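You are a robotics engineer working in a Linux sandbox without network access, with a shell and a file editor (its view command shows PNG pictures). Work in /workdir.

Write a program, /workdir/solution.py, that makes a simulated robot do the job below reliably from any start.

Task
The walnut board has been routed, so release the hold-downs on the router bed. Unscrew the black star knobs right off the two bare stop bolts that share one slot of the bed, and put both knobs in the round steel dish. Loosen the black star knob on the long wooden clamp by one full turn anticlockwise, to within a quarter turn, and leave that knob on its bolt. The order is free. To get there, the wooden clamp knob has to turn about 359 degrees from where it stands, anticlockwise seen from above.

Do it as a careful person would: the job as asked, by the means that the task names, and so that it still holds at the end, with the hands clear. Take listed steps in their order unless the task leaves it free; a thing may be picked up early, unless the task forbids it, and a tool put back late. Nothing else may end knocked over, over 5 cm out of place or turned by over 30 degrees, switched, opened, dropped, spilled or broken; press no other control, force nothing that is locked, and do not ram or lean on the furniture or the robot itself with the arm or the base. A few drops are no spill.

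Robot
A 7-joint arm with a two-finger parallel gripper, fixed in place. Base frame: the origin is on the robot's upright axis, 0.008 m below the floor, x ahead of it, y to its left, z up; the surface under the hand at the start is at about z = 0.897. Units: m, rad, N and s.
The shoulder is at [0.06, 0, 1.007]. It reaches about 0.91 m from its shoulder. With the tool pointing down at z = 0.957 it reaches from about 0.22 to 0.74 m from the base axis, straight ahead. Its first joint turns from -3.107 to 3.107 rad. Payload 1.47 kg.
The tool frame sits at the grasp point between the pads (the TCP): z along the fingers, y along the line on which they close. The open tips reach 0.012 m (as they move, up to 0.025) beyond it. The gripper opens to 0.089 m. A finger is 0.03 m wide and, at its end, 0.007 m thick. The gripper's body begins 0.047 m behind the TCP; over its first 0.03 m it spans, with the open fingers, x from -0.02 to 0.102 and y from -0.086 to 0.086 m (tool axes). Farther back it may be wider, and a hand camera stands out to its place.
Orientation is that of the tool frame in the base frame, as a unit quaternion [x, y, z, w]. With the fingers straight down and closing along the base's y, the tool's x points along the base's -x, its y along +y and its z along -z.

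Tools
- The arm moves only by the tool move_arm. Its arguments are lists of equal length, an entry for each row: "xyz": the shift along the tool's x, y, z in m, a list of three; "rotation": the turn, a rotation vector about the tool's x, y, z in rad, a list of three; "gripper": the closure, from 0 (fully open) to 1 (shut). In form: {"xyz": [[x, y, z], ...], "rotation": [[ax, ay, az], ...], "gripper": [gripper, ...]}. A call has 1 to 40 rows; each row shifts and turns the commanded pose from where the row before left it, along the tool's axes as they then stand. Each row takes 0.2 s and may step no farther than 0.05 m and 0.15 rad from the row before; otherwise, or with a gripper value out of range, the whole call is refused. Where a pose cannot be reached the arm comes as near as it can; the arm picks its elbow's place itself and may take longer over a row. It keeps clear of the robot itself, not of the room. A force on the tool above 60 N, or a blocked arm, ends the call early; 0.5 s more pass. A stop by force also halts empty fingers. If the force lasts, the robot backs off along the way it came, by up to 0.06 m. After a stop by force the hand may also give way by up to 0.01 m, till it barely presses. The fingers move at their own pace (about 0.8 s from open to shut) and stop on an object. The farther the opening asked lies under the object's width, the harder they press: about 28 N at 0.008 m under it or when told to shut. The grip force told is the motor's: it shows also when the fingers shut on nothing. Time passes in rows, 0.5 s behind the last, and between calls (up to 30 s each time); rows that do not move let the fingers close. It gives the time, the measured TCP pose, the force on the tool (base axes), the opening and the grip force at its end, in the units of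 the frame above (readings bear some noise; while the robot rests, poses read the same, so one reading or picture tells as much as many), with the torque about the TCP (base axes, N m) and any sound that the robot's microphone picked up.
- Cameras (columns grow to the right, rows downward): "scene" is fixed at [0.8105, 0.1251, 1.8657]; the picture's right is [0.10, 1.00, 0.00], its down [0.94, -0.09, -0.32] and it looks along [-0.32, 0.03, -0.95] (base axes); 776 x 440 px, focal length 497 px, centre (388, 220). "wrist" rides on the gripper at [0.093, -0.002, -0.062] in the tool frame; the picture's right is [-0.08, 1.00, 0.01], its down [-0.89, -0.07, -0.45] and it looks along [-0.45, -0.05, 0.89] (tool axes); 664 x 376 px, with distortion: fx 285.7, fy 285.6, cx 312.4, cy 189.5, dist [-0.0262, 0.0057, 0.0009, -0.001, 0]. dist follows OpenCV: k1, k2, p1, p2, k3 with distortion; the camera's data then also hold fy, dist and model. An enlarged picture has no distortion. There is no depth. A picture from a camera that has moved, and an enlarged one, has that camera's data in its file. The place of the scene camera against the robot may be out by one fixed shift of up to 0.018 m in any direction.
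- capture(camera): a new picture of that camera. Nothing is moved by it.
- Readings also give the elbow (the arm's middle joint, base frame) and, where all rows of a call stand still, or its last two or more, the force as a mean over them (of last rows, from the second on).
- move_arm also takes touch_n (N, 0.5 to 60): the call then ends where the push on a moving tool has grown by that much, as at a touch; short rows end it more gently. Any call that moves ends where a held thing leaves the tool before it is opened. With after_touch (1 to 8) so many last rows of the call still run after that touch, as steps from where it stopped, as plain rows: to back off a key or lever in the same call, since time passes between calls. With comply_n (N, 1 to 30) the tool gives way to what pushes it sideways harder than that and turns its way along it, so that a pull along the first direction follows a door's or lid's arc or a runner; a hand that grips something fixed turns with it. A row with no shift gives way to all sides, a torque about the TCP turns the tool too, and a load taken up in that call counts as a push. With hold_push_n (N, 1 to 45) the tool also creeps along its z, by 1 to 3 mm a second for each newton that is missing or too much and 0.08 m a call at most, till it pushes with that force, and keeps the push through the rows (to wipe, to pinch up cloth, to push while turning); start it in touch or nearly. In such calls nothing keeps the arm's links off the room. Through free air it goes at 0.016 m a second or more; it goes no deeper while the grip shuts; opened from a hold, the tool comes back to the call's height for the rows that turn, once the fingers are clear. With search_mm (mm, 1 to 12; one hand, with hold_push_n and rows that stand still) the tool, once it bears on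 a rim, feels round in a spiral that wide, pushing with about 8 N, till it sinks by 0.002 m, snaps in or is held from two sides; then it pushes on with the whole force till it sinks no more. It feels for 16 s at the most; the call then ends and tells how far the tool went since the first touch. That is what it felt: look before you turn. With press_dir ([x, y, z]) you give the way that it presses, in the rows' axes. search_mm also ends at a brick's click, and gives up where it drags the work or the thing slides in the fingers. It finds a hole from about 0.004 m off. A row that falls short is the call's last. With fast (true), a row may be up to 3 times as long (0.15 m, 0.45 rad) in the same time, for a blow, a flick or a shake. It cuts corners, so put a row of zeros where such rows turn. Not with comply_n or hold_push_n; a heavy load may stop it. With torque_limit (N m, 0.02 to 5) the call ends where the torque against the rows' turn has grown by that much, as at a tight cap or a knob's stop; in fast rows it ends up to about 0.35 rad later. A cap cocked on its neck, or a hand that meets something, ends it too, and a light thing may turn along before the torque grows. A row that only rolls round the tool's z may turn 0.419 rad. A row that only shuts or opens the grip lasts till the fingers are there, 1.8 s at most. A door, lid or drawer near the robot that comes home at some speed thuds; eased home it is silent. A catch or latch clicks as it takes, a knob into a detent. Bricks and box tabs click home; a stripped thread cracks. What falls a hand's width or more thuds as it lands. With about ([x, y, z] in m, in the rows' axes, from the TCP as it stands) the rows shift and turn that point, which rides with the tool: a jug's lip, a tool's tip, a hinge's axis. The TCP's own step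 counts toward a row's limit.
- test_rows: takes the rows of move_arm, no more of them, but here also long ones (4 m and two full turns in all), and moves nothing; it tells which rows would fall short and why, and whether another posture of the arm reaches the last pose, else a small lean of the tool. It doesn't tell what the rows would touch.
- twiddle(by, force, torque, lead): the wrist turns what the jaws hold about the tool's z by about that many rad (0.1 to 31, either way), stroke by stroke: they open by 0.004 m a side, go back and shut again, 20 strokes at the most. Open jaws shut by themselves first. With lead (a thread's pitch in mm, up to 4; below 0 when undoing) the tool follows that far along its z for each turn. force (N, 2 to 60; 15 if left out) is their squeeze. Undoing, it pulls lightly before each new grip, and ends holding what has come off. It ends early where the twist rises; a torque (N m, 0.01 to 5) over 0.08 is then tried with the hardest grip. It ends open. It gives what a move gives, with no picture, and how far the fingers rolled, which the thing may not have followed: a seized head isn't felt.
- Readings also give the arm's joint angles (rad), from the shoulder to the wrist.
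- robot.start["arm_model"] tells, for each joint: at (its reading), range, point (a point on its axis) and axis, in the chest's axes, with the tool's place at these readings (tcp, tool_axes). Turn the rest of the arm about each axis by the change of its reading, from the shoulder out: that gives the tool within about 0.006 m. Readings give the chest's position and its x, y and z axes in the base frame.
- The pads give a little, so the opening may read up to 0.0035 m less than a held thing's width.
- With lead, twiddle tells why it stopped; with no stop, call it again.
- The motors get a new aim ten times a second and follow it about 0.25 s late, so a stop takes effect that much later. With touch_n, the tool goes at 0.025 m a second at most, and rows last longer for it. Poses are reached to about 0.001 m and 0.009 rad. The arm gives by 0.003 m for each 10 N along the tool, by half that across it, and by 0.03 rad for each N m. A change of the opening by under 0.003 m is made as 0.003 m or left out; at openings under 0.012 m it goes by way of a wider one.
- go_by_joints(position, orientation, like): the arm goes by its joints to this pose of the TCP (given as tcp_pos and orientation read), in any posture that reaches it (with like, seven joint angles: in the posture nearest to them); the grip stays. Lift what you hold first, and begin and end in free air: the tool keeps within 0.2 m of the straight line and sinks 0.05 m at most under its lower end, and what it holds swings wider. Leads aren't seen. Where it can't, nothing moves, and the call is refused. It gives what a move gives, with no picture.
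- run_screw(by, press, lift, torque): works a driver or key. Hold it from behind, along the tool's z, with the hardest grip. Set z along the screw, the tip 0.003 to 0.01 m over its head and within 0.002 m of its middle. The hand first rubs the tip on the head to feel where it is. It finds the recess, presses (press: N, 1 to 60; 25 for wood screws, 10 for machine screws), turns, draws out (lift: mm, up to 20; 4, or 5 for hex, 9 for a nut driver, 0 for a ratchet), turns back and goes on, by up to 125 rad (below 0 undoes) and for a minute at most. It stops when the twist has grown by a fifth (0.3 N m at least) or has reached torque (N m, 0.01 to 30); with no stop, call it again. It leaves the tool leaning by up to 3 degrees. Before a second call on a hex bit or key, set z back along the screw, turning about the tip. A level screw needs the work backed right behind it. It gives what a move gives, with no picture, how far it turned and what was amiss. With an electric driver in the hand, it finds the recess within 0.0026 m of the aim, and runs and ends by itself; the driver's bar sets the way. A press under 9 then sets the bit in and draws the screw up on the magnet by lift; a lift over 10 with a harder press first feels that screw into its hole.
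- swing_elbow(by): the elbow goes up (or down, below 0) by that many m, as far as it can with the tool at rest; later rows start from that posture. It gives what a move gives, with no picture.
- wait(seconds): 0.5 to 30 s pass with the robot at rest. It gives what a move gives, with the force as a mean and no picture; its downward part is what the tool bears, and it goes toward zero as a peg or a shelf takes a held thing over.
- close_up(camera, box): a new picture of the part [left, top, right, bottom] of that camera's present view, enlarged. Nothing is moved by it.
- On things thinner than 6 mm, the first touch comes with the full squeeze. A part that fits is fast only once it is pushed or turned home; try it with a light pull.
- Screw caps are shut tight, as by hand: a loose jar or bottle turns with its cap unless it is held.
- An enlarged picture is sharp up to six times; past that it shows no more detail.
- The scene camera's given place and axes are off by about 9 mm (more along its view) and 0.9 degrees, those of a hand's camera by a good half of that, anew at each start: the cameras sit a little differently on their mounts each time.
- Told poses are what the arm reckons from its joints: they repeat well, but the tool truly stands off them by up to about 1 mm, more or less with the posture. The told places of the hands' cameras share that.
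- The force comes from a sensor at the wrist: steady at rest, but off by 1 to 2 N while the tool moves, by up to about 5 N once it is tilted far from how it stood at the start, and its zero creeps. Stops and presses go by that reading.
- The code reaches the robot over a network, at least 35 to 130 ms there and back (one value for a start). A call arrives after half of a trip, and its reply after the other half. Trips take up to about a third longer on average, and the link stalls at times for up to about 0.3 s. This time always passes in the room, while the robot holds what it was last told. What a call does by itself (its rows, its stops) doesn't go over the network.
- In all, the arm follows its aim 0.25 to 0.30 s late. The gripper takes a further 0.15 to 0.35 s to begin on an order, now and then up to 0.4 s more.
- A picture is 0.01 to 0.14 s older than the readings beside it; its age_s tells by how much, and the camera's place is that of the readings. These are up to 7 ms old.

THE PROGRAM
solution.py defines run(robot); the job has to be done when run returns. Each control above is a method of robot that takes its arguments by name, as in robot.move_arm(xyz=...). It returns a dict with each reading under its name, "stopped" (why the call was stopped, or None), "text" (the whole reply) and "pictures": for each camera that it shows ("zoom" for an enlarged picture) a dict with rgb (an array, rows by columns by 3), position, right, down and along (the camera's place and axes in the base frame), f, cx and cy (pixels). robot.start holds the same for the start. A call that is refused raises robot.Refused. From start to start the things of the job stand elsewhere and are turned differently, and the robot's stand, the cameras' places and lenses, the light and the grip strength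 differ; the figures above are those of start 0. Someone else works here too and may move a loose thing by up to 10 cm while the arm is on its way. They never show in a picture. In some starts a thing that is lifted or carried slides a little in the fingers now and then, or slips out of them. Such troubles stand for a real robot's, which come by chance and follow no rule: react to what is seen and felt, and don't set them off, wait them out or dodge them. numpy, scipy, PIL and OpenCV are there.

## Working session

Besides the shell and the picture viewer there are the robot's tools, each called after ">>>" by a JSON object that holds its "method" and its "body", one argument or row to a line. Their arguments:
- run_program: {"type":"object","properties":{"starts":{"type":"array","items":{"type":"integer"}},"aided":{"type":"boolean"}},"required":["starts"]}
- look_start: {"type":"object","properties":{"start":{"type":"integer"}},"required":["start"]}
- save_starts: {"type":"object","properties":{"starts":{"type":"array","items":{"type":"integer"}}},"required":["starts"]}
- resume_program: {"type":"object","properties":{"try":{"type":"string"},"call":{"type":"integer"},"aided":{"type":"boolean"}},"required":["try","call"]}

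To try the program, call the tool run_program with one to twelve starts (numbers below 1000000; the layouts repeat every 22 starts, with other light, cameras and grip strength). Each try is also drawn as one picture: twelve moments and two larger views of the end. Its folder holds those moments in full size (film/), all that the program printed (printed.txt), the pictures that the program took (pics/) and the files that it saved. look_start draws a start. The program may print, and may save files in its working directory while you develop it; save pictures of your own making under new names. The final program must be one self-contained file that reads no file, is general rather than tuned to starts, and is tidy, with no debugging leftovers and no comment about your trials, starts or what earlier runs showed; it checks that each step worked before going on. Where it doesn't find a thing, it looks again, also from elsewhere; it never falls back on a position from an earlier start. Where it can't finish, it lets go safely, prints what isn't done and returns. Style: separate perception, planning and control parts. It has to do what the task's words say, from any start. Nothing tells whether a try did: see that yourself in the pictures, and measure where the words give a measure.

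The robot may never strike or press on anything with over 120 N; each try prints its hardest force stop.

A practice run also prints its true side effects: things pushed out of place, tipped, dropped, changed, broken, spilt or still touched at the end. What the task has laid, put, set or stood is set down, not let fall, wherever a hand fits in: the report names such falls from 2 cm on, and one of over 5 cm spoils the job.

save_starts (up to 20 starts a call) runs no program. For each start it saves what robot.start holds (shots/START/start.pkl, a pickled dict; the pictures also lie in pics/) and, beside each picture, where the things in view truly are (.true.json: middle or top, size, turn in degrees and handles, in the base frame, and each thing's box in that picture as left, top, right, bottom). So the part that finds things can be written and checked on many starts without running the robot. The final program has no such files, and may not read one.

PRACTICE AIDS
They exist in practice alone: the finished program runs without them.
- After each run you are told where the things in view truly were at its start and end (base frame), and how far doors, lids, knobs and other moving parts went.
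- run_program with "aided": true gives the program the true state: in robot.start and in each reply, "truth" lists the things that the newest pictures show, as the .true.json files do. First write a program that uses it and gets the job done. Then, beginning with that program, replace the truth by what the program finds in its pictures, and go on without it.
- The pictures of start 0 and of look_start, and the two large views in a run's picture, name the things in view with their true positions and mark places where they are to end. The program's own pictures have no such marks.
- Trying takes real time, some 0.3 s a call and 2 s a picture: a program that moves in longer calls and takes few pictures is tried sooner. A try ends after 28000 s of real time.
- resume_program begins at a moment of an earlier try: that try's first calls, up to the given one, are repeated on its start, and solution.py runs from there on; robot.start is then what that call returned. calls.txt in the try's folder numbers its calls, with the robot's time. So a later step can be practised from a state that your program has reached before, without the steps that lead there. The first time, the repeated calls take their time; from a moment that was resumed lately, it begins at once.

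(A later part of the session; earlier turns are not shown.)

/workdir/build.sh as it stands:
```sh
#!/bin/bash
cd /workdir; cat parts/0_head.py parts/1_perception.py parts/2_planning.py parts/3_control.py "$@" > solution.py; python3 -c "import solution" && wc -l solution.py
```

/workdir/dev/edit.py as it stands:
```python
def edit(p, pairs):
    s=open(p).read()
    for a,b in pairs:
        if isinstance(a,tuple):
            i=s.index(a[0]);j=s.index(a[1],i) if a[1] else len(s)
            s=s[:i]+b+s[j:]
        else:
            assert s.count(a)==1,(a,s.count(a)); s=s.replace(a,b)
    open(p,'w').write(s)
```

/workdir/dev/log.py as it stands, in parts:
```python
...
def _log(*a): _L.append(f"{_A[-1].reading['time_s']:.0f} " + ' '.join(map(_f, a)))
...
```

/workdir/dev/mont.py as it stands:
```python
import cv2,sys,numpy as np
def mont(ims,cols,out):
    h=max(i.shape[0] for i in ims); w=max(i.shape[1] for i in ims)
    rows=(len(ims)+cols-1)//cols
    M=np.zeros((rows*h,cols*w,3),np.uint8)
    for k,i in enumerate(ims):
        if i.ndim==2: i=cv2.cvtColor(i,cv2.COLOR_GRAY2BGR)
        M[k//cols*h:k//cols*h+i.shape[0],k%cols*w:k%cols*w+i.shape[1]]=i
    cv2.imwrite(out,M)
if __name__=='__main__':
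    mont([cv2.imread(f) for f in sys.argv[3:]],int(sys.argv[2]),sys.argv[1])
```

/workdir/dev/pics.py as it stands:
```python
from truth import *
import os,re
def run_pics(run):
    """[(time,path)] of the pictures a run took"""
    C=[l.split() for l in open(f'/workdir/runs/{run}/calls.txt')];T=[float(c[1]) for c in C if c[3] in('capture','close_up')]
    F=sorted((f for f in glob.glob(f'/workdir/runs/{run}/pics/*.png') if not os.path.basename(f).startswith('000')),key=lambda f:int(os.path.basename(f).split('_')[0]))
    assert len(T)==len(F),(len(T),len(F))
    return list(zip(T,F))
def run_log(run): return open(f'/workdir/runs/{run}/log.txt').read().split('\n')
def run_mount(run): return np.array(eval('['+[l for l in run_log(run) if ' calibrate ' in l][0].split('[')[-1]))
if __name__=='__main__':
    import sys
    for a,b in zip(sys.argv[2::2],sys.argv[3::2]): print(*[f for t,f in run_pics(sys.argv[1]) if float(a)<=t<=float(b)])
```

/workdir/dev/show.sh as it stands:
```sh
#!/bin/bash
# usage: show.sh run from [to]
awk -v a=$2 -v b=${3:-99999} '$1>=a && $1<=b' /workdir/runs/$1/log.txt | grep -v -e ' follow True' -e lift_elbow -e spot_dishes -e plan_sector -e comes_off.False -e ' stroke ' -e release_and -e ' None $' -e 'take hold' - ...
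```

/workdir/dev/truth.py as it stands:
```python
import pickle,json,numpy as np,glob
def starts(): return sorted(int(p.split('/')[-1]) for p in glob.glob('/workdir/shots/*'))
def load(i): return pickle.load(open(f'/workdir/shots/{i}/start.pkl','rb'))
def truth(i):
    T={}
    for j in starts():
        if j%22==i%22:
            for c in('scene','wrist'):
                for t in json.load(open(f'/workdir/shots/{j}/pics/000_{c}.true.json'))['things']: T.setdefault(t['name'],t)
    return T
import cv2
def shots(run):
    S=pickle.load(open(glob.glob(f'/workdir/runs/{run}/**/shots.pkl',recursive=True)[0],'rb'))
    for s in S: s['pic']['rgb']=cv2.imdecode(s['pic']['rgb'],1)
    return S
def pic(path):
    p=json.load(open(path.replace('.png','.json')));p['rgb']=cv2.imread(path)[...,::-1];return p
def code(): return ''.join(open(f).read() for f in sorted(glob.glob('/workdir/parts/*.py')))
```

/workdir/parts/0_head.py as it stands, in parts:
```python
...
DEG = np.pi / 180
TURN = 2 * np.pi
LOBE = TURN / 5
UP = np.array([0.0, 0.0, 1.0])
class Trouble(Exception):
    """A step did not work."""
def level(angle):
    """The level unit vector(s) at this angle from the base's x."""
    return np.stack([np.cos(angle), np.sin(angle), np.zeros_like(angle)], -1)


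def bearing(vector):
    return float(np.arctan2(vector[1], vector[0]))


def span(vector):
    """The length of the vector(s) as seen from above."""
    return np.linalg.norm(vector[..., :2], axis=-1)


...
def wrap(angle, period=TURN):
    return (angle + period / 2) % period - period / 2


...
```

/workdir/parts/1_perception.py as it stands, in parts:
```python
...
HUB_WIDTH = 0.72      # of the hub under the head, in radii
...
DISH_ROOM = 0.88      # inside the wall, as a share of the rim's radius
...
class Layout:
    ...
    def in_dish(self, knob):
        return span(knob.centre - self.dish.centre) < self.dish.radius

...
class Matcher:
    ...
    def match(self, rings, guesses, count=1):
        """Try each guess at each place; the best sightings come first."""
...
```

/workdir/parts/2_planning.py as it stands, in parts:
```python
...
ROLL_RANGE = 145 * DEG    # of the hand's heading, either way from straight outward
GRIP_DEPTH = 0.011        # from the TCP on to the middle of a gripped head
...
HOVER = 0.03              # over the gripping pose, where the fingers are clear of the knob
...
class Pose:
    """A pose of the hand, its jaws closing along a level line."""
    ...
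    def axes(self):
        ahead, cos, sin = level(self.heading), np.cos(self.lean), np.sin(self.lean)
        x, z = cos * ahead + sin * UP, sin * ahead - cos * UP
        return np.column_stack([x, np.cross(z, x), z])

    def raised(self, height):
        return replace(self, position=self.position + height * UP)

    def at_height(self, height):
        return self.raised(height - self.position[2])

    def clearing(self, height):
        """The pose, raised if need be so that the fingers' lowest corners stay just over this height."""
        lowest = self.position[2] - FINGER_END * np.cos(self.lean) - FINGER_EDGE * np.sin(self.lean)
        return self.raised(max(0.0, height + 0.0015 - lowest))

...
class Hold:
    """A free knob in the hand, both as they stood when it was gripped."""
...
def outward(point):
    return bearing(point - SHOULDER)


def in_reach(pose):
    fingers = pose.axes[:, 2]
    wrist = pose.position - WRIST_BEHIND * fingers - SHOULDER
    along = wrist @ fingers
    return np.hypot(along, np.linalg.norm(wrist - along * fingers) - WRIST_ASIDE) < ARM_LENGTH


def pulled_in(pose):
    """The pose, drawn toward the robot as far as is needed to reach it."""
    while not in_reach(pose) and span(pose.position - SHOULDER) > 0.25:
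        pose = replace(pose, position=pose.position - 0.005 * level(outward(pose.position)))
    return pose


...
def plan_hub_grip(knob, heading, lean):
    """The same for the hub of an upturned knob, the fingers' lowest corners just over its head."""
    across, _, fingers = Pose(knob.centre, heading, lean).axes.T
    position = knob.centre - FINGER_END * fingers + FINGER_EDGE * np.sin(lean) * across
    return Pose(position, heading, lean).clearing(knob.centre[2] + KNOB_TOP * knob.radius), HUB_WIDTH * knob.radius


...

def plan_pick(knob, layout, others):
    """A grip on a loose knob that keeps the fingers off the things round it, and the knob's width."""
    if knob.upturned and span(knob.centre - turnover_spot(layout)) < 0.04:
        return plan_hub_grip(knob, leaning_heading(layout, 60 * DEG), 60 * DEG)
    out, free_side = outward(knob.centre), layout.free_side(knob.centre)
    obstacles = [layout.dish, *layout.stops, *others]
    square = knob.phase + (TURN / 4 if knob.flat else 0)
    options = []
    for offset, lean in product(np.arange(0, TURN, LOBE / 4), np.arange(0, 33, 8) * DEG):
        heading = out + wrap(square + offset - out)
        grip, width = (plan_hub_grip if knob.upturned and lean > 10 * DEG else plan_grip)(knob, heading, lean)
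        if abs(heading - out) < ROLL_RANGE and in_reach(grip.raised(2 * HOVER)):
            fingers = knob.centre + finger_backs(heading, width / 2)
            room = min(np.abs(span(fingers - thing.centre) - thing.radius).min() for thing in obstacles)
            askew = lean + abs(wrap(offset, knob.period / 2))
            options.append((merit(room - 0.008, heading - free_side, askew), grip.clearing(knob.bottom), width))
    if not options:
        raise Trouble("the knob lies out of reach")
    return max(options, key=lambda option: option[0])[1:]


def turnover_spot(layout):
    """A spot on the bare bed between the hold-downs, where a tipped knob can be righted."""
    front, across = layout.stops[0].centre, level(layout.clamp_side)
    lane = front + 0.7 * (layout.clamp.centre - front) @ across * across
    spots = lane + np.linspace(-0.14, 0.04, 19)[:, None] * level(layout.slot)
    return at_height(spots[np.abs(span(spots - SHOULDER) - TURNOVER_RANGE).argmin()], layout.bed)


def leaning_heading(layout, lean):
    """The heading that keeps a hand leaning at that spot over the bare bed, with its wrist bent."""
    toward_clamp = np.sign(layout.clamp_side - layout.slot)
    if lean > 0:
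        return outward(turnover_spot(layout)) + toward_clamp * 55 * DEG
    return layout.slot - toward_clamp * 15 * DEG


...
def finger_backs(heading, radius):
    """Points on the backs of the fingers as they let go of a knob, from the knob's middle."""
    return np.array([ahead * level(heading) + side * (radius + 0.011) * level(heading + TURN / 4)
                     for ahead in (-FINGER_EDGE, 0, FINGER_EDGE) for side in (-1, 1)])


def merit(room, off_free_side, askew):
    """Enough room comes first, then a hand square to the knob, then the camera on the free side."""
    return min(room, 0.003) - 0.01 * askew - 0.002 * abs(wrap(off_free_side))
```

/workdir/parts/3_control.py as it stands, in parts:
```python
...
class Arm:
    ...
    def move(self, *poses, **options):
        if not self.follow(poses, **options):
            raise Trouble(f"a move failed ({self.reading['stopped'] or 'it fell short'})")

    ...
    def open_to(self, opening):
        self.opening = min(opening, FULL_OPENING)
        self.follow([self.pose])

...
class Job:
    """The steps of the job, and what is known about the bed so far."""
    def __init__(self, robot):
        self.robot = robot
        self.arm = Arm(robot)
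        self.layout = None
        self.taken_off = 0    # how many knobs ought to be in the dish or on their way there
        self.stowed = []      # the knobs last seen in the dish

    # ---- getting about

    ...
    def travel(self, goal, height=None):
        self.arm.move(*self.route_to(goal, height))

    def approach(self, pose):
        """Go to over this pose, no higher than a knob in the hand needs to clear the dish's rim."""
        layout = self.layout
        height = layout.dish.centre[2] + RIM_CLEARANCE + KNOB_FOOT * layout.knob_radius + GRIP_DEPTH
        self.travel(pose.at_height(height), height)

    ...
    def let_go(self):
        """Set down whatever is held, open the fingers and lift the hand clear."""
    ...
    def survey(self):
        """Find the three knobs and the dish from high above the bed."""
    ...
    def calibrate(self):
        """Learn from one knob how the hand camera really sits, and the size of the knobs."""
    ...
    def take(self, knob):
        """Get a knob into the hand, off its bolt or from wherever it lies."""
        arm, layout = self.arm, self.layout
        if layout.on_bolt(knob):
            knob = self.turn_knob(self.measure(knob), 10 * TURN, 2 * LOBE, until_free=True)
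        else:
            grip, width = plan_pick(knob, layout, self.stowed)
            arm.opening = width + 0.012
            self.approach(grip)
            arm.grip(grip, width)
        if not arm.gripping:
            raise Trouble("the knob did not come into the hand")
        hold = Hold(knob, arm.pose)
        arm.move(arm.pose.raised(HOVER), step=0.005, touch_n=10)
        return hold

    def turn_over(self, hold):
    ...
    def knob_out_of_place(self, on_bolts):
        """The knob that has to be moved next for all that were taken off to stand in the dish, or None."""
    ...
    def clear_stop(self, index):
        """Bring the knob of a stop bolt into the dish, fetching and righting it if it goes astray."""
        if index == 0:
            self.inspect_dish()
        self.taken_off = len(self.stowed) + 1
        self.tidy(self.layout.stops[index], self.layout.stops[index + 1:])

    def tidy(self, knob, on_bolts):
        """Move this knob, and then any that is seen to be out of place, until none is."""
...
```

>>> {"method": "run_program", "body": {
  "starts": [12,11,19],
  "aided": true
}}

```text
start 12: the program crashed; ended at 1493 s after 794 calls; force stops 0; side effects: front stop/cap tipped; picture: runs/027_start12/film.png
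truly, at the start (base frame, m): front stop bolt middle [0.434, 0.046, 0.835], slid to -0.4384 (shut -0.446, open 0.932); knob dish middle [0.298, -0.127, 0.85], turned 48.0 degrees; rear stop bolt middle [0.568, 0.055, 0.835], slid to -0.604 (shut -0.746, open 0.632); wooden clamp knob middle [0.574, 0.352, 0.889], turned to -128.0 degrees (shut -180.0, open 1800.0); secondary mouse button middle [0.22, 0.344, 0.849], slid to -0.0 (shut 0.0, open 0.001); scroll wheel middle [0.227, 0.354, 0.849], turned to 0.0 degrees (shut 0.0, open 360.0); primary mouse button middle [0.233, 0.365, 0.849], slid to -0.0 (shut 0.0, open 0.001); front stop knob middle [0.434, 0.047, 0.854], turned -86.0 degrees; jog wheel middle [0.447, 0.406, 0.876], turned to 0.0 degrees (shut 0.0, open 360.0); computer mouse middle [0.204, 0.368, 0.845], turned -30.0 degrees; step selector dial middle [0.511, 0.399, 0.876], turned to 0.0 degrees (shut -35.0, open 35.0); axis selector dial middle [0.506, 0.431, 0.876], turned to -15.0 degrees (shut -45.0, open 45.0); jog pendant middle [0.5, 0.414, 0.847], turned -81.0 degrees; emergency stop button middle [0.551, 0.422, 0.884], slid to 0.0 (shut 0.0, open 0.004); rear stop knob middle [0.569, 0.054, 0.854], turned -86.0 degrees; wooden clamp arm middle [0.599, 0.351, 0.845], turned to 0.0 degrees (shut 0.0, open 80.0)
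truly, at the end (base frame, m): front stop bolt middle [0.434, 0.046, 0.835], slid to -0.4382 (shut -0.446, open 0.932); knob dish middle [0.316, -0.127, 0.85], turned 28.0 degrees; wooden clamp knob middle [0.574, 0.352, 0.889], turned to -128.0 degrees (shut -180.0, open 1800.0); front stop knob middle [0.386, -0.087, 0.851], turned 131.0 degrees; mineral spirits middle [0.49, -0.169, 0.946], turned 50.0 degrees; lid middle [0.49, -0.169, 1.058], turned 50.0 degrees; rear stop knob middle [0.569, 0.054, 0.854], turned -86.0 degrees; seat slat middle [0.606, -0.289, 0.834], turned 9.0 degrees; eraser middle [0.675, -0.173, 0.833], turned -137.0 degrees; seat slat middle [0.575, -0.355, 0.834], turned 2.0 degrees; seat slat middle [0.578, -0.358, 0.845], turned 5.0 degrees; pencil middle [0.773, -0.172, 0.832], turned -143.0 degrees; spiral bit middle [0.438, -0.497, 0.835], turned -138.0 degrees; wood chisel middle [0.809, -0.092, 0.839], turned -147.0 degrees
truly, parts that move: front stop bolt slides from -446 (shut) to 932 (open) mm: -438.4 at the start, -441.1 to -437 on the way, -438.2 at the end; rear stop bolt slides from -746 (shut) to 632 (open) mm: -604 at the start, -604 to -604 on the way, -604 at the end; wooden clamp knob turns from -180 (shut) to 1800 (open) degrees: -128 at the start, -128 to -128 on the way, -128 at the end; secondary mouse button slides from 0 (shut) to 1 (open) mm: -0 at the start, -0 to -0 on the way, -0 at the end; scroll wheel turns from 0 (shut) to 360 (open) degrees: 0 at the start, 0 to 0 on the way, 0 at the end; primary mouse button slides from 0 (shut) to 1 (open) mm: -0 at the start, -0 to -0 on the way, -0 at the end; jog wheel turns from 0 (shut) to 360 (open) degrees: 0 at the start, 0 to 0 on the way, 0 at the end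; step selector dial turns from -35 (shut) to 35 (open) degrees: 0 at the start, 0 to 0 on the way, 0 at the end
Looking for the knob again: the knob did not come into the hand.
Looking for the knob again: the knob did not come into the hand.
Looking for the knob again: the knob did not come into the hand.
Looking for the knob again: the knob did not come into the hand.
Looking for the knob again: the knob did not come into the hand.
Looking for the knob again: the knob did not come into the hand.
Looking for the knob again: the knob did not come into the hand.
Looking for the knob again: the knob did not come into the hand.
Looking for the knob again: the knob did not come into the hand.
Looking for the knob again: the knob did not come into the hand.
Looking for the knob again: the knob did not come into the hand.
Looking for the knob again: the knob did not come into the hand.
Looking for the knob again: the knob did not come into the hand.
Looking for the knob again: the knob did not come into the hand.
Looking for the knob again: the knob did not come into the hand.
Looking for the knob again: the knob did not come into the hand.
Traceback (most recent call last):
  File "solution.py", line 1206, in run
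    try: _drops(robot)
         ~~~~~~^^^^^^^
  File "solution.py", line 1231, in _drops
    if knob: job.tidy(knob, L.stops[1:])
             ~~~~~~~~^^^^^^^^^^^^^^^^^^^
  File "solution.py", line 1139, in tidy
    raise Trouble("the knob did not end up standing in the dish")
<run_path>.Trouble: the knob did not end up standing in the dish

start 11: the program ran to its end; ended at 1639 s after 695 calls; force stops 0; side effects: none; picture: runs/027_start11/film.png
truly, at the start (base frame, m): front stop bolt middle [0.563, 0.287, 0.927], slid to -0.4786 (shut -0.487, open 1.018); knob dish middle [0.485, 0.151, 0.941], turned 58.0 degrees; wooden clamp knob middle [0.426, 0.628, 0.986], turned to -126.7 degrees (shut -180.0, open 1800.0); primary mouse button middle [0.174, 0.373, 0.942], slid to -0.0 (shut 0.0, open 0.002); scroll wheel middle [0.161, 0.372, 0.942], turned to 0.0 degrees (shut 0.0, open 360.0); secondary mouse button middle [0.148, 0.371, 0.942], slid to -0.0 (shut 0.0, open 0.002); front stop knob middle [0.562, 0.287, 0.948], turned -40.0 degrees; computer mouse middle [0.158, 0.401, 0.938], turned -85.0 degrees; brush cup middle [0.672, 0.033, 0.972], turned 18.0 degrees
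truly, at the end (base frame, m): front stop bolt middle [0.562, 0.286, 0.927], slid to -0.4789 (shut -0.487, open 1.018); knob dish middle [0.485, 0.151, 0.941], turned 59.0 degrees; wooden clamp knob middle [0.426, 0.628, 0.986], turned to -126.7 degrees (shut -180.0, open 1800.0); front stop knob middle [0.521, 0.135, 0.947], turned -102.0 degrees; brush cup middle [0.672, 0.033, 0.972], turned 18.0 degrees; rear stop knob middle [0.657, 0.399, 0.948], turned -40.0 degrees; primary mouse button middle [0.174, 0.373, 0.942], slid to -0.0 (shut 0.0, open 0.002); scroll wheel middle [0.161, 0.372, 0.942], turned to 0.0 degrees (shut 0.0, open 360.0); secondary mouse button middle [0.148, 0.371, 0.942], slid to -0.0 (shut 0.0, open 0.002); computer mouse middle [0.158, 0.401, 0.938], turned -85.0 degrees
truly, parts that move: front stop bolt slides from -487 (shut) to 1018 (open) mm: -478.6 at the start, -479.3 to -478.3 on the way, -478.9 at the end; wooden clamp knob turns from -180 (shut) to 1800 (open) degrees: -126.7 at the start, -126.7 to -126.7 on the way, -126.7 at the end; primary mouse button slides from 0 (shut) to 2 (open) mm: -0 at the start, -0 to -0 on the way, -0 at the end; scroll wheel turns from 0 (shut) to 360 (open) degrees: 0 at the start, 0 to 0 on the way, 0 at the end; secondary mouse button slides from 0 (shut) to 2 (open) mm: -0 at the start, -0 to -0 on the way, -0 at the end; rear stop bolt slides from -815 (shut) to 690 (open) mm: -659.4 at the start, -659.4 to -659.4 on the way, -659.4 at the end; jog wheel turns from 0 (shut) to 360 (open) degrees: -0 at the start, -0 to -0 on the way, -0 at the end; step selector dial turns from -35 (shut) to 35 (open) degrees: -0 at the start, -0 to -0 on the way, -0 at the end

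start 19: the program crashed; ended at 1823 s after 800 calls; force stops 0; side effects: front stop/cap tipped; picture: runs/027_start19/film.png
truly, at the start (base frame, m): front stop bolt middle [0.59, 0.089, 0.822], slid to -0.43 (shut -0.438, open 0.915); knob dish middle [0.488, -0.075, 0.834], turned 87.0 degrees; wooden clamp knob middle [0.52, 0.412, 0.874], turned to -128.3 degrees (shut -180.0, open 1800.0); jog wheel middle [0.389, 0.38, 0.861], turned to 0.0 degrees (shut 0.0, open 360.0); axis selector dial middle [0.42, 0.434, 0.861], turned to -15.0 degrees (shut -45.0, open 45.0); step selector dial middle [0.443, 0.412, 0.861], turned to 0.0 degrees (shut -35.0, open 35.0); emergency stop button middle [0.461, 0.453, 0.869], slid to 0.0 (shut 0.0, open 0.004); jog pendant middle [0.426, 0.417, 0.833], turned -44.0 degrees; brass setting block middle [0.38, 0.491, 0.824], turned -49.0 degrees; primary mouse button middle [0.276, 0.256, 0.835], slid to -0.0 (shut 0.0, open 0.001); computer mouse middle [0.252, 0.272, 0.831], turned -58.0 degrees; scroll wheel middle [0.265, 0.25, 0.835], turned to 0.0 degrees (shut 0.0, open 360.0); secondary mouse button middle [0.255, 0.244, 0.835], slid to -0.0 (shut 0.0, open 0.001); wooden clamp arm middle [0.541, 0.426, 0.831], turned to 0.0 degrees (shut 0.0, open 80.0); lid middle [0.683, 0.636, 1.039], turned -68.0 degrees; pendant cord middle [0.264, 0.439, 0.683]
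truly, at the end (base frame, m): front stop bolt middle [0.59, 0.089, 0.822], slid to -0.43 (shut -0.438, open 0.915); knob dish middle [0.482, -0.081, 0.834], turned 98.0 degrees; wooden clamp knob middle [0.52, 0.412, 0.874], turned to -128.3 degrees (shut -180.0, open 1800.0); front stop knob middle [0.506, -0.111, 0.843], turned 123.0 degrees; glue bottle middle [0.704, -0.093, 0.898], turned -40.0 degrees; brush cup middle [0.628, -0.251, 0.862], turned 44.0 degrees; rear stop knob middle [0.691, 0.175, 0.84], turned -49.0 degrees; primary mouse button middle [0.276, 0.256, 0.835], slid to -0.0 (shut 0.0, open 0.001); secondary mouse button middle [0.255, 0.244, 0.835], slid to -0.0 (shut 0.0, open 0.001); computer mouse middle [0.252, 0.272, 0.831], turned -58.0 degrees
truly, parts that move: front stop bolt slides from -438 (shut) to 915 (open) mm: -430 at the start, -431.1 to -428.5 on the way, -430 at the end; wooden clamp knob turns from -180 (shut) to 1800 (open) degrees: -128.3 at the start, -128.3 to -128.3 on the way, -128.3 at the end; jog wheel turns from 0 (shut) to 360 (open) degrees: 0 at the start, 0 to 0 on the way, 0 at the end; axis selector dial turns from -45 (shut) to 45 (open) degrees: -15 at the start, -15 to -15 on the way, -15 at the end; step selector dial turns from -35 (shut) to 35 (open) degrees: 0 at the start, 0 to 0 on the way, 0 at the end; emergency stop button slides from 0 (shut) to 4 (open) mm: 0 at the start, 0 to 0 on the way, 0 at the end; primary mouse button slides from 0 (shut) to 1 (open) mm: -0 at the start, -0 to -0 on the way, -0 at the end; scroll wheel turns from 0 (shut) to 360 (open) degrees: 0 at the start, 0 to 0 on the way, 0 at the end
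Looking for the knob again: the knob did not come into the hand.
Looking for the knob again: the knob did not come into the hand.
Looking for the knob again: the knob did not come into the hand.
Looking for the knob again: the knob did not come into the hand.
Looking for the knob again: the knob did not come into the hand.
Looking for the knob again: the knob did not come into the hand.
Looking for the knob again: the knob did not come into the hand.
Looking for the knob again: the knob did not come into the hand.
Looking for the knob again: the knob did not come into the hand.
Looking for the knob again: the knob did not come into the hand.
Looking for the knob again: the knob did not come into the hand.
Looking for the knob again: the knob did not come into the hand.
Looking for the knob again: the knob did not come into the hand.
Looking for the knob again: the knob did not come into the hand.
Looking for the knob again: the knob did not come into the hand.
Looking for the knob again: the knob did not come into the hand.
Traceback (most recent call last):
  File "solution.py", line 1206, in run
    try: _drops(robot)
         ~~~~~~^^^^^^^
  File "solution.py", line 1231, in _drops
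    if knob: job.tidy(knob, L.stops[1:])
             ~~~~~~~~^^^^^^^^^^^^^^^^^^^
  File "solution.py", line 1139, in tidy
    raise Trouble("the knob did not end up standing in the dish")
<run_path>.Trouble: the knob did not end up standing in the dish
```

```bash
cd /workdir; for r in 027_start12 027_start19; do t=$(grep DROP runs/$r/log.txt | tail -1 | cut -d' ' -f1); grep -c DROP runs/$r/log.txt; dev/show.sh $r $t $((t+170)) | grep -v -e 'knobs  $' -e TROUBLE | cut -c1-170; done; dev/show.sh 027_start12 0 | grep TRUTH | tail -2;  dev/show.sh 027_start19 0 | grep TRUTH | tail -2
```

```text
1
288 spot_loose_knobs 0.72[0.3132 -0.1038 0.8590 ph3] 
288 TRUTH front  [0.312, -0.103, 0.855] tilt0 yaw-36.0 knob d [0.298, -0.127, 0.85] tilt0 yaw48.0
288 === DROP 0.450 90
300 grip True [0.312, -0.103, 0.87] h57 l0 w0.0486 0.0496
373 spot_loose_knobs 0.43[0.3812 -0.0933 0.8492 ph59 tip80] 
393 spot_loose_knobs 0.55[0.3808 -0.0923 0.8491 ph58 tip89] 
393 knob_out_of_place [0.3808 -0.0923 0.8491 ph58 tip89] 
393 TRUTH front  [0.385, -0.088, 0.851] tilt90 yaw149.0 knob d [0.298, -0.127, 0.85] tilt0 yaw48.0
403 follow False p[0.3819, -0.092, 0.8918]  h59 l-0 F[0.8, -0.4, 1.7] T-0.01 w0.0621/0.0625 ff0.3  stopped in row 10: touch
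403 grip False [0.3808, -0.0923, 0.8601] h58 l0 w0.0505 0.0621
442 spot_loose_knobs 0.48[0.3805 -0.0924 0.8481 ph59 tip89] 
5
1314 spot_loose_knobs 0.72[0.4967 -0.0463 0.8443 ph20] 
1314 TRUTH front  [0.496, -0.045, 0.84] tilt0 yaw-90.0 knob d [0.488, -0.075, 0.834] tilt0 yaw87.0
1314 === DROP 0.900 90
1326 grip True [0.4954, -0.0459, 0.8553] h74 l0 w0.0477 0.0486
1361 spot_loose_knobs 0.53[0.5031 -0.1092 0.8461 ph9 tip41] 
1361 knob_out_of_place [0.5031 -0.1092 0.8461 ph9 tip41] 
1361 TRUTH front  [0.508, -0.11, 0.843] tilt40 yaw112.0 knob d [0.488, -0.075, 0.834] tilt0 yaw87.0
1371 follow False p[0.504, -0.1092, 0.8741]  h9 l0 F[-2.8, -0.1, 2.3] T-0.08 w0.0619/0.0615 ff0.2  stopped in row 10: touch
1371 grip False [0.5031, -0.1092, 0.8571] h9 l0 w0.0495 0.0619
1390 spot_loose_knobs 0.52[0.5027 -0.1092 0.8449 ph9 tip42] 
1390 knob_out_of_place [0.5027 -0.1092 0.8449 ph9 tip42] 
1390 TRUTH front  [0.508, -0.11, 0.843] tilt40 yaw112.0 knob d [0.488, -0.075, 0.834] tilt0 yaw87.0
1399 follow False p[0.5037, -0.1094, 0.8741]  h10 l0 F[-1.5, -0.5, 3.4] T-0.03 w0.0619/0.0615 ff0.9  stopped in row 10: touch
1399 grip False [0.5027, -0.1092, 0.8559] h9 l0 w0.0495 0.0619
1418 spot_loose_knobs 0.53[0.5035 -0.1089 0.8462 ph11 tip40] 
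1418 knob_out_of_place [0.5035 -0.1089 0.8462 ph11 tip40] 
1418 TRUTH front  [0.507, -0.11, 0.843] tilt40 yaw113.0 knob d [0.487, -0.076, 0.834] tilt0 yaw89.0
1428 follow False p[0.5038, -0.1096, 0.8744]  h11 l-0 F[-2.2, -0.2, 2.3] T-0.06 w0.0619/0.0615 ff0.0  stopped in row 10: touch
1428 grip False [0.5035, -0.1089, 0.8572] h11 l0 w0.0495 0.0619
1447 spot_loose_knobs 0.53[0.5029 -0.1094 0.8461 ph11 tip42] 
1447 knob_out_of_place [0.5029 -0.1094 0.8461 ph11 tip42] 
1447 TRUTH front  [0.507, -0.11, 0.843] tilt40 yaw114.0 knob d [0.487, -0.076, 0.834] tilt0 yaw89.0
1458 follow False p[0.5034, -0.1095, 0.8741]  h10 l0 F[-2.2, -0.4, 2.6] T-0.07 w0.0619/0.0615 ff0.2  stopped in row 10: touch
1458 grip False [0.5029, -0.1094, 0.8571] h11 l0 w0.0495 0.0619
1477 spot_loose_knobs 0.52[0.5024 -0.1100 0.8446 ph11 tip42] 
1477 knob_out_of_place [0.5024 -0.1100 0.8446 ph11 tip42] 
1477 TRUTH front  [0.507, -0.11, 0.843] tilt40 yaw114.0 knob d [0.487, -0.076, 0.834] tilt0 yaw89.0
1422 TRUTH front  [0.387, -0.086, 0.85] tilt86 yaw131.0 knob d [0.315, -0.126, 0.85] tilt0 yaw29.0
1490 TRUTH front  [0.386, -0.087, 0.851] tilt86 yaw131.0 knob d [0.316, -0.127, 0.85] tilt0 yaw28.0
1790 TRUTH front  [0.506, -0.111, 0.843] tilt40 yaw122.0 knob d [0.482, -0.08, 0.834] tilt0 yaw98.0
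1819 TRUTH front  [0.506, -0.111, 0.843] tilt40 yaw123.0 knob d [0.482, -0.081, 0.834] tilt0 yaw98.0
```

```bash
cd /workdir; cat > /tmp/e3.py <<'EOF'
exec(open('dev/edit.py').read())
edit('parts/2_planning.py', [
(('def plan_pick(', 'def turnover_spot('), '''def room_round(knob, fingers, layout, others):
    """How far these points of the fingers stay from the dish's wall, the stops and the other knobs."""
    dish = layout.dish
    from_middle = span(fingers - dish.centre)
    wall = DISH_ROOM * dish.radius - from_middle if layout.in_dish(knob) else from_middle - dish.radius - 0.004
    return np.min([wall, *(span(fingers - other.centre) - other.radius for other in (*layout.stops, *others))])


def plan_pick(knob, layout, others, missed):
    """A grip on a loose knob, clear of what is round it and unlike those that missed, and the knob's width."""
    if knob.upturned and span(knob.centre - turnover_spot(layout)) < 0.04 and len(missed) < 2:
        return plan_hub_grip(knob, leaning_heading(layout, 60 * DEG), 60 * DEG)
    out, free_side = outward(knob.centre), layout.free_side(knob.centre)
    square = knob.phase + (TURN / 4 if knob.flat else 0)
    options = []
    for offset, lean, slide in product(np.arange(0, TURN, LOBE / 4), np.arange(0, 33, 8) * DEG, (0, -0.008, 0.008)):
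        heading = out + wrap(square + offset - out)
        grip, width = (plan_hub_grip if knob.upturned and lean > 10 * DEG else plan_grip)(knob, heading, lean)
        grip = grip.shifted(slide * level(heading)).clearing(knob.bottom)
        if abs(heading - out) < ROLL_RANGE and in_reach(grip.raised(2 * HOVER)):
            fingers = grip.position + GRIP_DEPTH * grip.axes[:, 2] + finger_backs(heading, width / 2)
            misses = sum(abs(wrap(heading - miss.heading, TURN / 2)) < 25 * DEG for miss in missed)
            askew = lean + abs(wrap(offset, knob.period / 2)) + abs(slide) / knob.radius + misses
            options.append((merit(room_round(knob, fingers, layout, others), heading - free_side, askew), grip, width))
    if not options:
        raise Trouble("the knob lies out of reach")
    return max(options, key=lambda option: option[0])[1:]


'''),
('''    def raised(self, height):
        return replace(self, position=self.position + height * UP)
''', '''    def shifted(self, shift):
        return replace(self, position=self.position + shift)

    def raised(self, height):
        return self.shifted(height * UP)
'''),
('''        pose = replace(pose, position=pose.position - 0.005 * level(outward(pose.position)))
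''', '''        pose = pose.shifted(-0.005 * level(outward(pose.position)))
'''),
])
edit('parts/3_control.py', [
('''        self.stowed = []      # the knobs last seen in the dish
''', '''        self.stowed = []      # the knobs last seen in the dish
        self.missed = []      # the grips that have failed on the loose knob
'''),
('''            grip, width = plan_pick(knob, layout, self.stowed)
            arm.opening = width + 0.012
            self.approach(grip)
            arm.grip(grip, width)
        if not arm.gripping:
            raise Trouble("the knob did not come into the hand")
        hold = Hold(knob, arm.pose)
        arm.move(arm.pose.raised(HOVER), step=0.005, touch_n=10)
        return hold
''', '''            grip, width = plan_pick(knob, layout, self.stowed, self.missed)
            self.missed.append(grip)
            arm.opening = width + 0.01
            self.approach(grip)
            arm.grip(grip, width if knob.flat else HUB_WIDTH * knob.radius)    # a tipped knob may rise on edge
        if not arm.gripping:
            raise Trouble("the knob did not come into the hand")
        hold = Hold(knob, arm.pose)
        arm.move(arm.pose.raised(HOVER), step=0.005, touch_n=10)
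        self.missed.clear()
        return hold
'''),
])
EOF
python3 /tmp/e3.py
cat > dev/drop.py <<'EOF'

SCENES = [(0.45, 90), (0.9, 90), (-0.004, 0), (0.006, 0), (-0.012, 0), (0.014, 0), (0.55, 80)]
def run(robot):
    try: _drops(robot)
    finally: open('log.txt', 'w').write('\n'.join(_L))
def _truth(robot):
    T = {t['name']: t for t in robot.capture(camera='wrist')['truth']}
    _log('TRUTH', *[f"{n[:6]} {T[n]['centre']} tilt{T[n].get('tilt')} yaw{T[n].get('yaw')}" for n in ('front stop knob', 'knob dish') if n in T])
def print(*a): pass
def _drops(robot):
    job = Job(robot); arm = job.arm
    f = Job.knob_out_of_place
    def g(s, *a):
        try: return f(s, *a)
        finally: _truth(robot)
    Job.knob_out_of_place = g
    job.survey(); job.calibrate(); job.clear_stop(0)
    L = job.layout
    for share, lean in SCENES:
        _log('=== DROP', share, lean)
        try:
            job.take(job.stowed.pop())
            if lean:
                p = at_height(L.stops[0].centre + share * (L.dish.centre - L.stops[0].centre), L.bed + 0.105)
            else:
                p = L.dish.centre + (L.dish.radius + share) * level(bearing(L.stops[0].centre - L.dish.centre)) + 0.056 * UP
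            h = outward(p) + (-70 if lean else 40) * DEG
            job.travel(Pose(p, h)); arm.move(Pose(p, h, lean * DEG))
            arm.open_to(0.07); arm.move(pulled_in(arm.pose.raised(0.03)))
        except Trouble as t:
            _log('setup', t); job.let_go()
        try:
            knob = job.knob_out_of_place(L.stops[1:])
            if knob: job.tidy(knob, L.stops[1:])
        except Trouble as t:
            _log('GAVE UP', t); return
EOF
./build.sh dev/log.py dev/drop.py; awk 'length>120 {print FILENAME": "FNR}' parts/*.py
cat > dev/sum.sh <<'EOF'
#!/bin/bash
# one line per drop: tilts seen and grips
grep -e DROP -e TRUTH -e ' grip ' -e put_down -e GAVE -e setup -e 'TROUBLE' /workdir/runs/$1/log.txt | awk '/DROP/{on=1; printf "\n%s DROP %s %s:", $1,$4,$5; next} !on{next} /TRUTH/{match($0,/tilt[0-9None]+/); printf " %s", substr($0,RSTART,RLENGTH); next} / grip /{printf " g%s", substr($3,1,1); next} /put_down (True|False)/{printf " p%s", substr($3,1,1); next} {printf " <%s %s>", $1, $2}'; echo
EOF
chmod +x dev/sum.sh
```

```text
1252 solution.py
```

>>> {"method": "run_program", "body": {
  "starts": [12,19,8],
  "aided": true
}}

```text
start 12: the program ran to its end; ended at 555 s after 260 calls; force stops 0; side effects: front stop/cap tipped; picture: runs/028_start12/film.png
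truly, at the start (base frame, m): front stop bolt middle [0.434, 0.046, 0.835], slid to -0.4384 (shut -0.446, open 0.932); knob dish middle [0.298, -0.127, 0.85], turned 48.0 degrees; rear stop bolt middle [0.568, 0.055, 0.835], slid to -0.604 (shut -0.746, open 0.632); wooden clamp knob middle [0.574, 0.352, 0.889], turned to -128.0 degrees (shut -180.0, open 1800.0); secondary mouse button middle [0.22, 0.344, 0.849], slid to -0.0 (shut 0.0, open 0.001); scroll wheel middle [0.227, 0.354, 0.849], turned to 0.0 degrees (shut 0.0, open 360.0); primary mouse button middle [0.233, 0.365, 0.849], slid to -0.0 (shut 0.0, open 0.001); front stop knob middle [0.434, 0.047, 0.854], turned -86.0 degrees; jog wheel middle [0.447, 0.406, 0.876], turned to 0.0 degrees (shut 0.0, open 360.0); computer mouse middle [0.204, 0.368, 0.845], turned -30.0 degrees; step selector dial middle [0.511, 0.399, 0.876], turned to 0.0 degrees (shut -35.0, open 35.0); axis selector dial middle [0.506, 0.431, 0.876], turned to -15.0 degrees (shut -45.0, open 45.0); jog pendant middle [0.5, 0.414, 0.847], turned -81.0 degrees; emergency stop button middle [0.551, 0.422, 0.884], slid to 0.0 (shut 0.0, open 0.004); rear stop knob middle [0.569, 0.054, 0.854], turned -86.0 degrees; wooden clamp arm middle [0.599, 0.351, 0.845], turned to 0.0 degrees (shut 0.0, open 80.0)
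truly, at the end (base frame, m): front stop bolt middle [0.433, 0.046, 0.835], slid to -0.4393 (shut -0.446, open 0.932); knob dish middle [0.298, -0.127, 0.85], turned 48.0 degrees; rear stop bolt middle [0.568, 0.055, 0.835], slid to -0.604 (shut -0.746, open 0.632); wooden clamp knob middle [0.574, 0.352, 0.889], turned to -128.0 degrees (shut -180.0, open 1800.0); jog wheel middle [0.447, 0.406, 0.876], turned to 0.0 degrees (shut 0.0, open 360.0); step selector dial middle [0.511, 0.399, 0.876], turned to 0.0 degrees (shut -35.0, open 35.0); axis selector dial middle [0.506, 0.431, 0.876], turned to -15.0 degrees (shut -45.0, open 45.0); emergency stop button middle [0.551, 0.422, 0.884], slid to 0.0 (shut 0.0, open 0.004); jog pendant middle [0.5, 0.414, 0.847], turned -81.0 degrees; wooden clamp arm middle [0.599, 0.351, 0.845], turned to 0.0 degrees (shut 0.0, open 80.0); rear stop knob middle [0.569, 0.054, 0.854], turned -86.0 degrees; primary mouse button middle [0.233, 0.365, 0.849], slid to -0.0 (shut 0.0, open 0.001); scroll wheel middle [0.227, 0.354, 0.849], turned to 0.0 degrees (shut 0.0, open 360.0); secondary mouse button middle [0.22, 0.344, 0.849], slid to -0.0 (shut 0.0, open 0.001); brass setting block middle [0.508, 0.502, 0.838], turned -86.0 degrees; computer mouse middle [0.204, 0.368, 0.845], turned -30.0 degrees
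truly, parts that move: front stop bolt slides from -446 (shut) to 932 (open) mm: -438.4 at the start, -440.4 to -436.8 on the way, -439.3 at the end; rear stop bolt slides from -746 (shut) to 632 (open) mm: -604 at the start, -604 to -604 on the way, -604 at the end; wooden clamp knob turns from -180 (shut) to 1800 (open) degrees: -128 at the start, -128 to -128 on the way, -128 at the end; secondary mouse button slides from 0 (shut) to 1 (open) mm: -0 at the start, -0 to -0 on the way, -0 at the end; scroll wheel turns from 0 (shut) to 360 (open) degrees: 0 at the start, 0 to 0 on the way, 0 at the end; primary mouse button slides from 0 (shut) to 1 (open) mm: -0 at the start, -0 to -0 on the way, -0 at the end; jog wheel turns from 0 (shut) to 360 (open) degrees: 0 at the start, 0 to 0 on the way, 0 at the end; step selector dial turns from -35 (shut) to 35 (open) degrees: 0 at the start, 0 to 0 on the way, 0 at the end

start 19: the program ran to its end; ended at 1972 s after 819 calls; force stops 0; side effects: none; picture: runs/028_start19/film.png
truly, at the start (base frame, m): front stop bolt middle [0.59, 0.089, 0.822], slid to -0.43 (shut -0.438, open 0.915); knob dish middle [0.488, -0.075, 0.834], turned 87.0 degrees; wooden clamp knob middle [0.52, 0.412, 0.874], turned to -128.3 degrees (shut -180.0, open 1800.0); jog wheel middle [0.389, 0.38, 0.861], turned to 0.0 degrees (shut 0.0, open 360.0); axis selector dial middle [0.42, 0.434, 0.861], turned to -15.0 degrees (shut -45.0, open 45.0); step selector dial middle [0.443, 0.412, 0.861], turned to 0.0 degrees (shut -35.0, open 35.0); emergency stop button middle [0.461, 0.453, 0.869], slid to 0.0 (shut 0.0, open 0.004); jog pendant middle [0.426, 0.417, 0.833], turned -44.0 degrees; brass setting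 block middle [0.38, 0.491, 0.824], turned -49.0 degrees; primary mouse button middle [0.276, 0.256, 0.835], slid to -0.0 (shut 0.0, open 0.001); computer mouse middle [0.252, 0.272, 0.831], turned -58.0 degrees; scroll wheel middle [0.265, 0.25, 0.835], turned to 0.0 degrees (shut 0.0, open 360.0); secondary mouse button middle [0.255, 0.244, 0.835], slid to -0.0 (shut 0.0, open 0.001); wooden clamp arm middle [0.541, 0.426, 0.831], turned to 0.0 degrees (shut 0.0, open 80.0); lid middle [0.683, 0.636, 1.039], turned -68.0 degrees; pendant cord middle [0.264, 0.439, 0.683]
truly, at the end (base frame, m): front stop bolt middle [0.591, 0.089, 0.822], slid to -0.4297 (shut -0.438, open 0.915); knob dish middle [0.488, -0.075, 0.834], turned 87.0 degrees; rear stop bolt middle [0.69, 0.175, 0.822], slid to -0.5925 (shut -0.732, open 0.62); wooden clamp knob middle [0.52, 0.412, 0.874], turned to -128.3 degrees (shut -180.0, open 1800.0); front stop knob middle [0.513, 0.022, 0.825], turned 100.0 degrees; primary mouse button middle [0.276, 0.256, 0.835], slid to -0.0 (shut 0.0, open 0.001); secondary mouse button middle [0.255, 0.244, 0.835], slid to -0.0 (shut 0.0, open 0.001); jog wheel middle [0.389, 0.38, 0.861], turned to 0.0 degrees (shut 0.0, open 360.0); rear stop knob middle [0.691, 0.175, 0.84], turned -49.0 degrees; computer mouse middle [0.252, 0.272, 0.831], turned -58.0 degrees; step selector dial middle [0.443, 0.412, 0.861], turned to 0.0 degrees (shut -35.0, open 35.0); jog pendant middle [0.426, 0.417, 0.833], turned -44.0 degrees; axis selector dial middle [0.42, 0.434, 0.861], turned to -15.0 degrees (shut -45.0, open 45.0); wooden clamp arm middle [0.541, 0.426, 0.831], turned to 0.0 degrees (shut 0.0, open 80.0); emergency stop button middle [0.461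, 0.453, 0.869], slid to 0.0 (shut 0.0, open 0.004); brass setting block middle [0.38, 0.491, 0.824], turned -49.0 degrees
truly, parts that move: front stop bolt slides from -438 (shut) to 915 (open) mm: -430 at the start, -431 to -428.8 on the way, -429.7 at the end; wooden clamp knob turns from -180 (shut) to 1800 (open) degrees: -128.3 at the start, -128.3 to -128.3 on the way, -128.3 at the end; jog wheel turns from 0 (shut) to 360 (open) degrees: 0 at the start, 0 to 0 on the way, 0 at the end; axis selector dial turns from -45 (shut) to 45 (open) degrees: -15 at the start, -15 to -15 on the way, -15 at the end; step selector dial turns from -35 (shut) to 35 (open) degrees: 0 at the start, 0 to 0 on the way, 0 at the end; emergency stop button slides from 0 (shut) to 4 (open) mm: 0 at the start, 0 to 0 on the way, 0 at the end; primary mouse button slides from 0 (shut) to 1 (open) mm: -0 at the start, -0 to -0 on the way, -0 at the end; scroll wheel turns from 0 (shut) to 360 (open) degrees: 0 at the start, 0 to 0 on the way, 0 at the end

start 8: the program ran to its end; ended at 776 s after 341 calls; force stops 0; side effects: front stop/cap tipped; picture: runs/028_start8/film.png
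truly, at the start (base frame, m): front stop bolt middle [0.502, 0.26, 0.816], slid to -0.4268 (shut -0.434, open 0.908); knob dish middle [0.526, 0.097, 0.831], turned 9.0 degrees; rear stop bolt middle [0.597, 0.349, 0.816], slid to -0.588 (shut -0.726, open 0.616); wooden clamp knob middle [0.418, 0.577, 0.868], turned to -129.1 degrees (shut -180.0, open 1800.0); front stop knob middle [0.501, 0.261, 0.834], turned -47.0 degrees; rear stop knob middle [0.598, 0.349, 0.834], turned -47.0 degrees; brush cup middle [0.697, 0.232, 0.857], turned -93.0 degrees; jog wheel middle [0.29, 0.539, 0.855], turned to 0.0 degrees (shut 0.0, open 360.0); primary mouse button middle [0.131, 0.398, 0.83], slid to -0.0 (shut 0.0, open 0.001)
truly, at the end (base frame, m): front stop bolt middle [0.502, 0.26, 0.816], slid to -0.4267 (shut -0.434, open 0.908); knob dish middle [0.526, 0.097, 0.831], turned 9.0 degrees; rear stop bolt middle [0.597, 0.349, 0.816], slid to -0.588 (shut -0.726, open 0.616); wooden clamp knob middle [0.418, 0.577, 0.868], turned to -129.1 degrees (shut -180.0, open 1800.0); jog wheel middle [0.29, 0.539, 0.855], turned to 0.0 degrees (shut 0.0, open 360.0); step selector dial middle [0.341, 0.573, 0.856], turned to 0.0 degrees (shut -35.0, open 35.0); axis selector dial middle [0.318, 0.594, 0.856], turned to -15.0 degrees (shut -45.0, open 45.0); primary mouse button middle [0.131, 0.398, 0.83], slid to -0.0 (shut 0.0, open 0.001); emergency stop button middle [0.358, 0.615, 0.864], slid to 0.0 (shut 0.0, open 0.004); jog pendant middle [0.324, 0.578, 0.827], turned -42.0 degrees; scroll wheel middle [0.119, 0.398, 0.83], turned to 0.0 degrees (shut 0.0, open 360.0); secondary mouse button middle [0.107, 0.399, 0.83], slid to -0.0 (shut 0.0, open 0.001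); computer mouse middle [0.12, 0.424, 0.826], turned -93.0 degrees; wooden clamp arm middle [0.438, 0.591, 0.826], turned to 0.0 degrees (shut 0.0, open 80.0); rear stop knob middle [0.598, 0.349, 0.834], turned -47.0 degrees; brass setting block middle [0.276, 0.649, 0.819], turned -47.0 degrees
truly, parts that move: front stop bolt slides from -434 (shut) to 908 (open) mm: -426.8 at the start, -428.6 to -425.7 on the way, -426.7 at the end; rear stop bolt slides from -726 (shut) to 616 (open) mm: -588 at the start, -588 to -588 on the way, -588 at the end; wooden clamp knob turns from -180 (shut) to 1800 (open) degrees: -129.1 at the start, -129.1 to -129.1 on the way, -129.1 at the end; jog wheel turns from 0 (shut) to 360 (open) degrees: 0 at the start, 0 to 0 on the way, 0 at the end; primary mouse button slides from 0 (shut) to 1 (open) mm: -0 at the start, -0 to -0 on the way, -0 at the end; wooden clamp arm turns from 0 (shut) to 80 (open) degrees: 0 at the start, 0 to 0 on the way, 0 at the end; step selector dial turns from -35 (shut) to 35 (open) degrees: 0 at the start, 0 to 0 on the way, 0 at the end; emergency stop button slides from 0 (shut) to 4 (open) mm: 0 at the start, 0 to 0 on the way, 0 at the end
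```

```bash
cd /workdir; for r in 028_start12 028_start19 028_start8; do dev/sum.sh $r; done; echo; dev/show.sh 028_start12 390 | grep -v -e 'knobs  $' | cut -c1-170 | head -20
```

```text
290 DROP 0.450 90: gT <550 find_stray> <550 knob_out_of_place> tilt0 <550 GAVE>

293 DROP 0.450 90: gT  gT pT tilt180 gT pT tilt90 gT pT tilt36 gT pT tilt0 gT pT tilt0
704 DROP 0.900 90: gT tilt180 gT pT tilt180 gT pT tilt90 gT pT tilt36 gT pT tilt0 gT pT tilt0
1090 DROP -0.004 0: gT  gT <1146 turn_over> tilt180 gT pT  gT <1295 turn_over>  gT <1366 turn_over> tilt180 gT <1438 turn_over>  gT pT tilt90 gT pT tilt0 gT pT tilt0
1676 DROP 0.006 0: gT <1969 find_stray> <1969 knob_out_of_place> tilt23 <1969 GAVE>

288 DROP 0.450 90: gT tilt90 gT pT tilt0 gT pT tilt0
524 DROP 0.900 90: gT <771 find_stray> <771 knob_out_of_place> tilt0 <771 GAVE>

397 spot_loose_knobs 0.57[0.5693 0.0528 0.8561 ph-3] 
412 spot_loose_knobs 0.74[0.5674 0.0544 0.8586 ph-4] 
474 spot_loose_knobs 0.59[0.5684 0.0540 0.8580 ph69] 0.35[0.3782 0.0447 0.8416 ph273 tip100] 0.35[0.4623 0.0497 0.8394 ph273 tip99] 0.35[0.3199 0.0416 0.8424 ph272 tip99]
535 spot_loose_knobs 0.66[0.5675 0.0543 0.8552 ph-5] 
550 find_stray TROUBLE the knob is to be seen neither in the dish nor on the bed
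550 knob_out_of_place TROUBLE the knob is to be seen neither in the dish nor on the bed
550 TRUTH knob d [0.298, -0.127, 0.85] tilt0 yaw48.0
550 GAVE UP the knob is to be seen neither in the dish nor on the bed
```

```bash
cd /workdir; dev/show.sh 028_start19 1690 | cut -c1-200 | head -20; dev/show.sh 028_start8 540 | cut -c1-160 | grep -v 'knobs  $' | head; P=$(cd dev; python3 pics.py 028_start19 1715 1760); echo $P | wc -w; python3 dev/mont.py /tmp/m.png 2 $(ls runs/028_start12/film/*.png | tail -1) $(ls runs/028_start8/film/*.png | tail -1) $(ls runs/028_start19/film/*.png | tail -1) $(echo $P | cut -d' ' -f1-3)
```

```text
1690 grip True [0.4997, -0.0462, 0.8553] h75 l0 w0.0475 0.0486
1711 spot_loose_knobs  
1728 spot_loose_knobs 0.40[0.5110 0.0248 0.8244 ph247 tip180] 
1744 spot_loose_knobs  
1759 spot_loose_knobs  
1776 spot_loose_knobs 0.62[0.6910 0.1739 0.8433 ph32] 
1790 spot_loose_knobs 0.76[0.6906 0.1743 0.8438 ph32] 
1807 spot_loose_knobs  
1825 spot_loose_knobs  
1840 spot_loose_knobs 0.46[0.5112 0.0273 0.8254 ph463 tip150] 
1856 spot_loose_knobs  
1872 spot_loose_knobs 0.65[0.6918 0.1752 0.8402 ph248] 
1887 spot_loose_knobs 0.70[0.6913 0.1740 0.8409 ph32] 0.38[0.8242 0.2865 0.8251 ph128 tip91] 0.35[0.8404 0.3007 0.8281 ph128 tip92] 0.34[0.7917 0.2558 0.8294 ph132 tip97] 
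1903 spot_loose_knobs  
1919 spot_loose_knobs  
1935 spot_loose_knobs  
1952 spot_loose_knobs 0.34[0.4549 0.1639 0.8251 ph131 tip89] 
1969 spot_loose_knobs  
1969 find_stray TROUBLE the knob is to be seen neither in the dish nor on the bed
1969 knob_out_of_place TROUBLE the knob is to be seen neither in the dish nor on the bed
615 spot_loose_knobs 0.48[0.5969 0.3473 0.8371 ph35] 
631 spot_loose_knobs 0.76[0.5973 0.3473 0.8372 ph35] 
695 spot_loose_knobs 0.36[0.4607 0.2243 0.8201 ph312 tip98] 0.35[0.5208 0.2798 0.8189 ph312 tip98] 
741 spot_loose_knobs 0.71[0.5977 0.3478 0.8322 ph250] 0.36[0.5199 0.2797 0.8189 ph312 tip99] 
771 find_stray TROUBLE the knob is to be seen neither in the dish nor on the bed
771 knob_out_of_place TROUBLE the knob is to be seen neither in the dish nor on the bed
771 TRUTH knob d [0.526, 0.097, 0.831] tilt0 yaw9.0
771 GAVE UP the knob is to be seen neither in the dish nor on the bed
9
```

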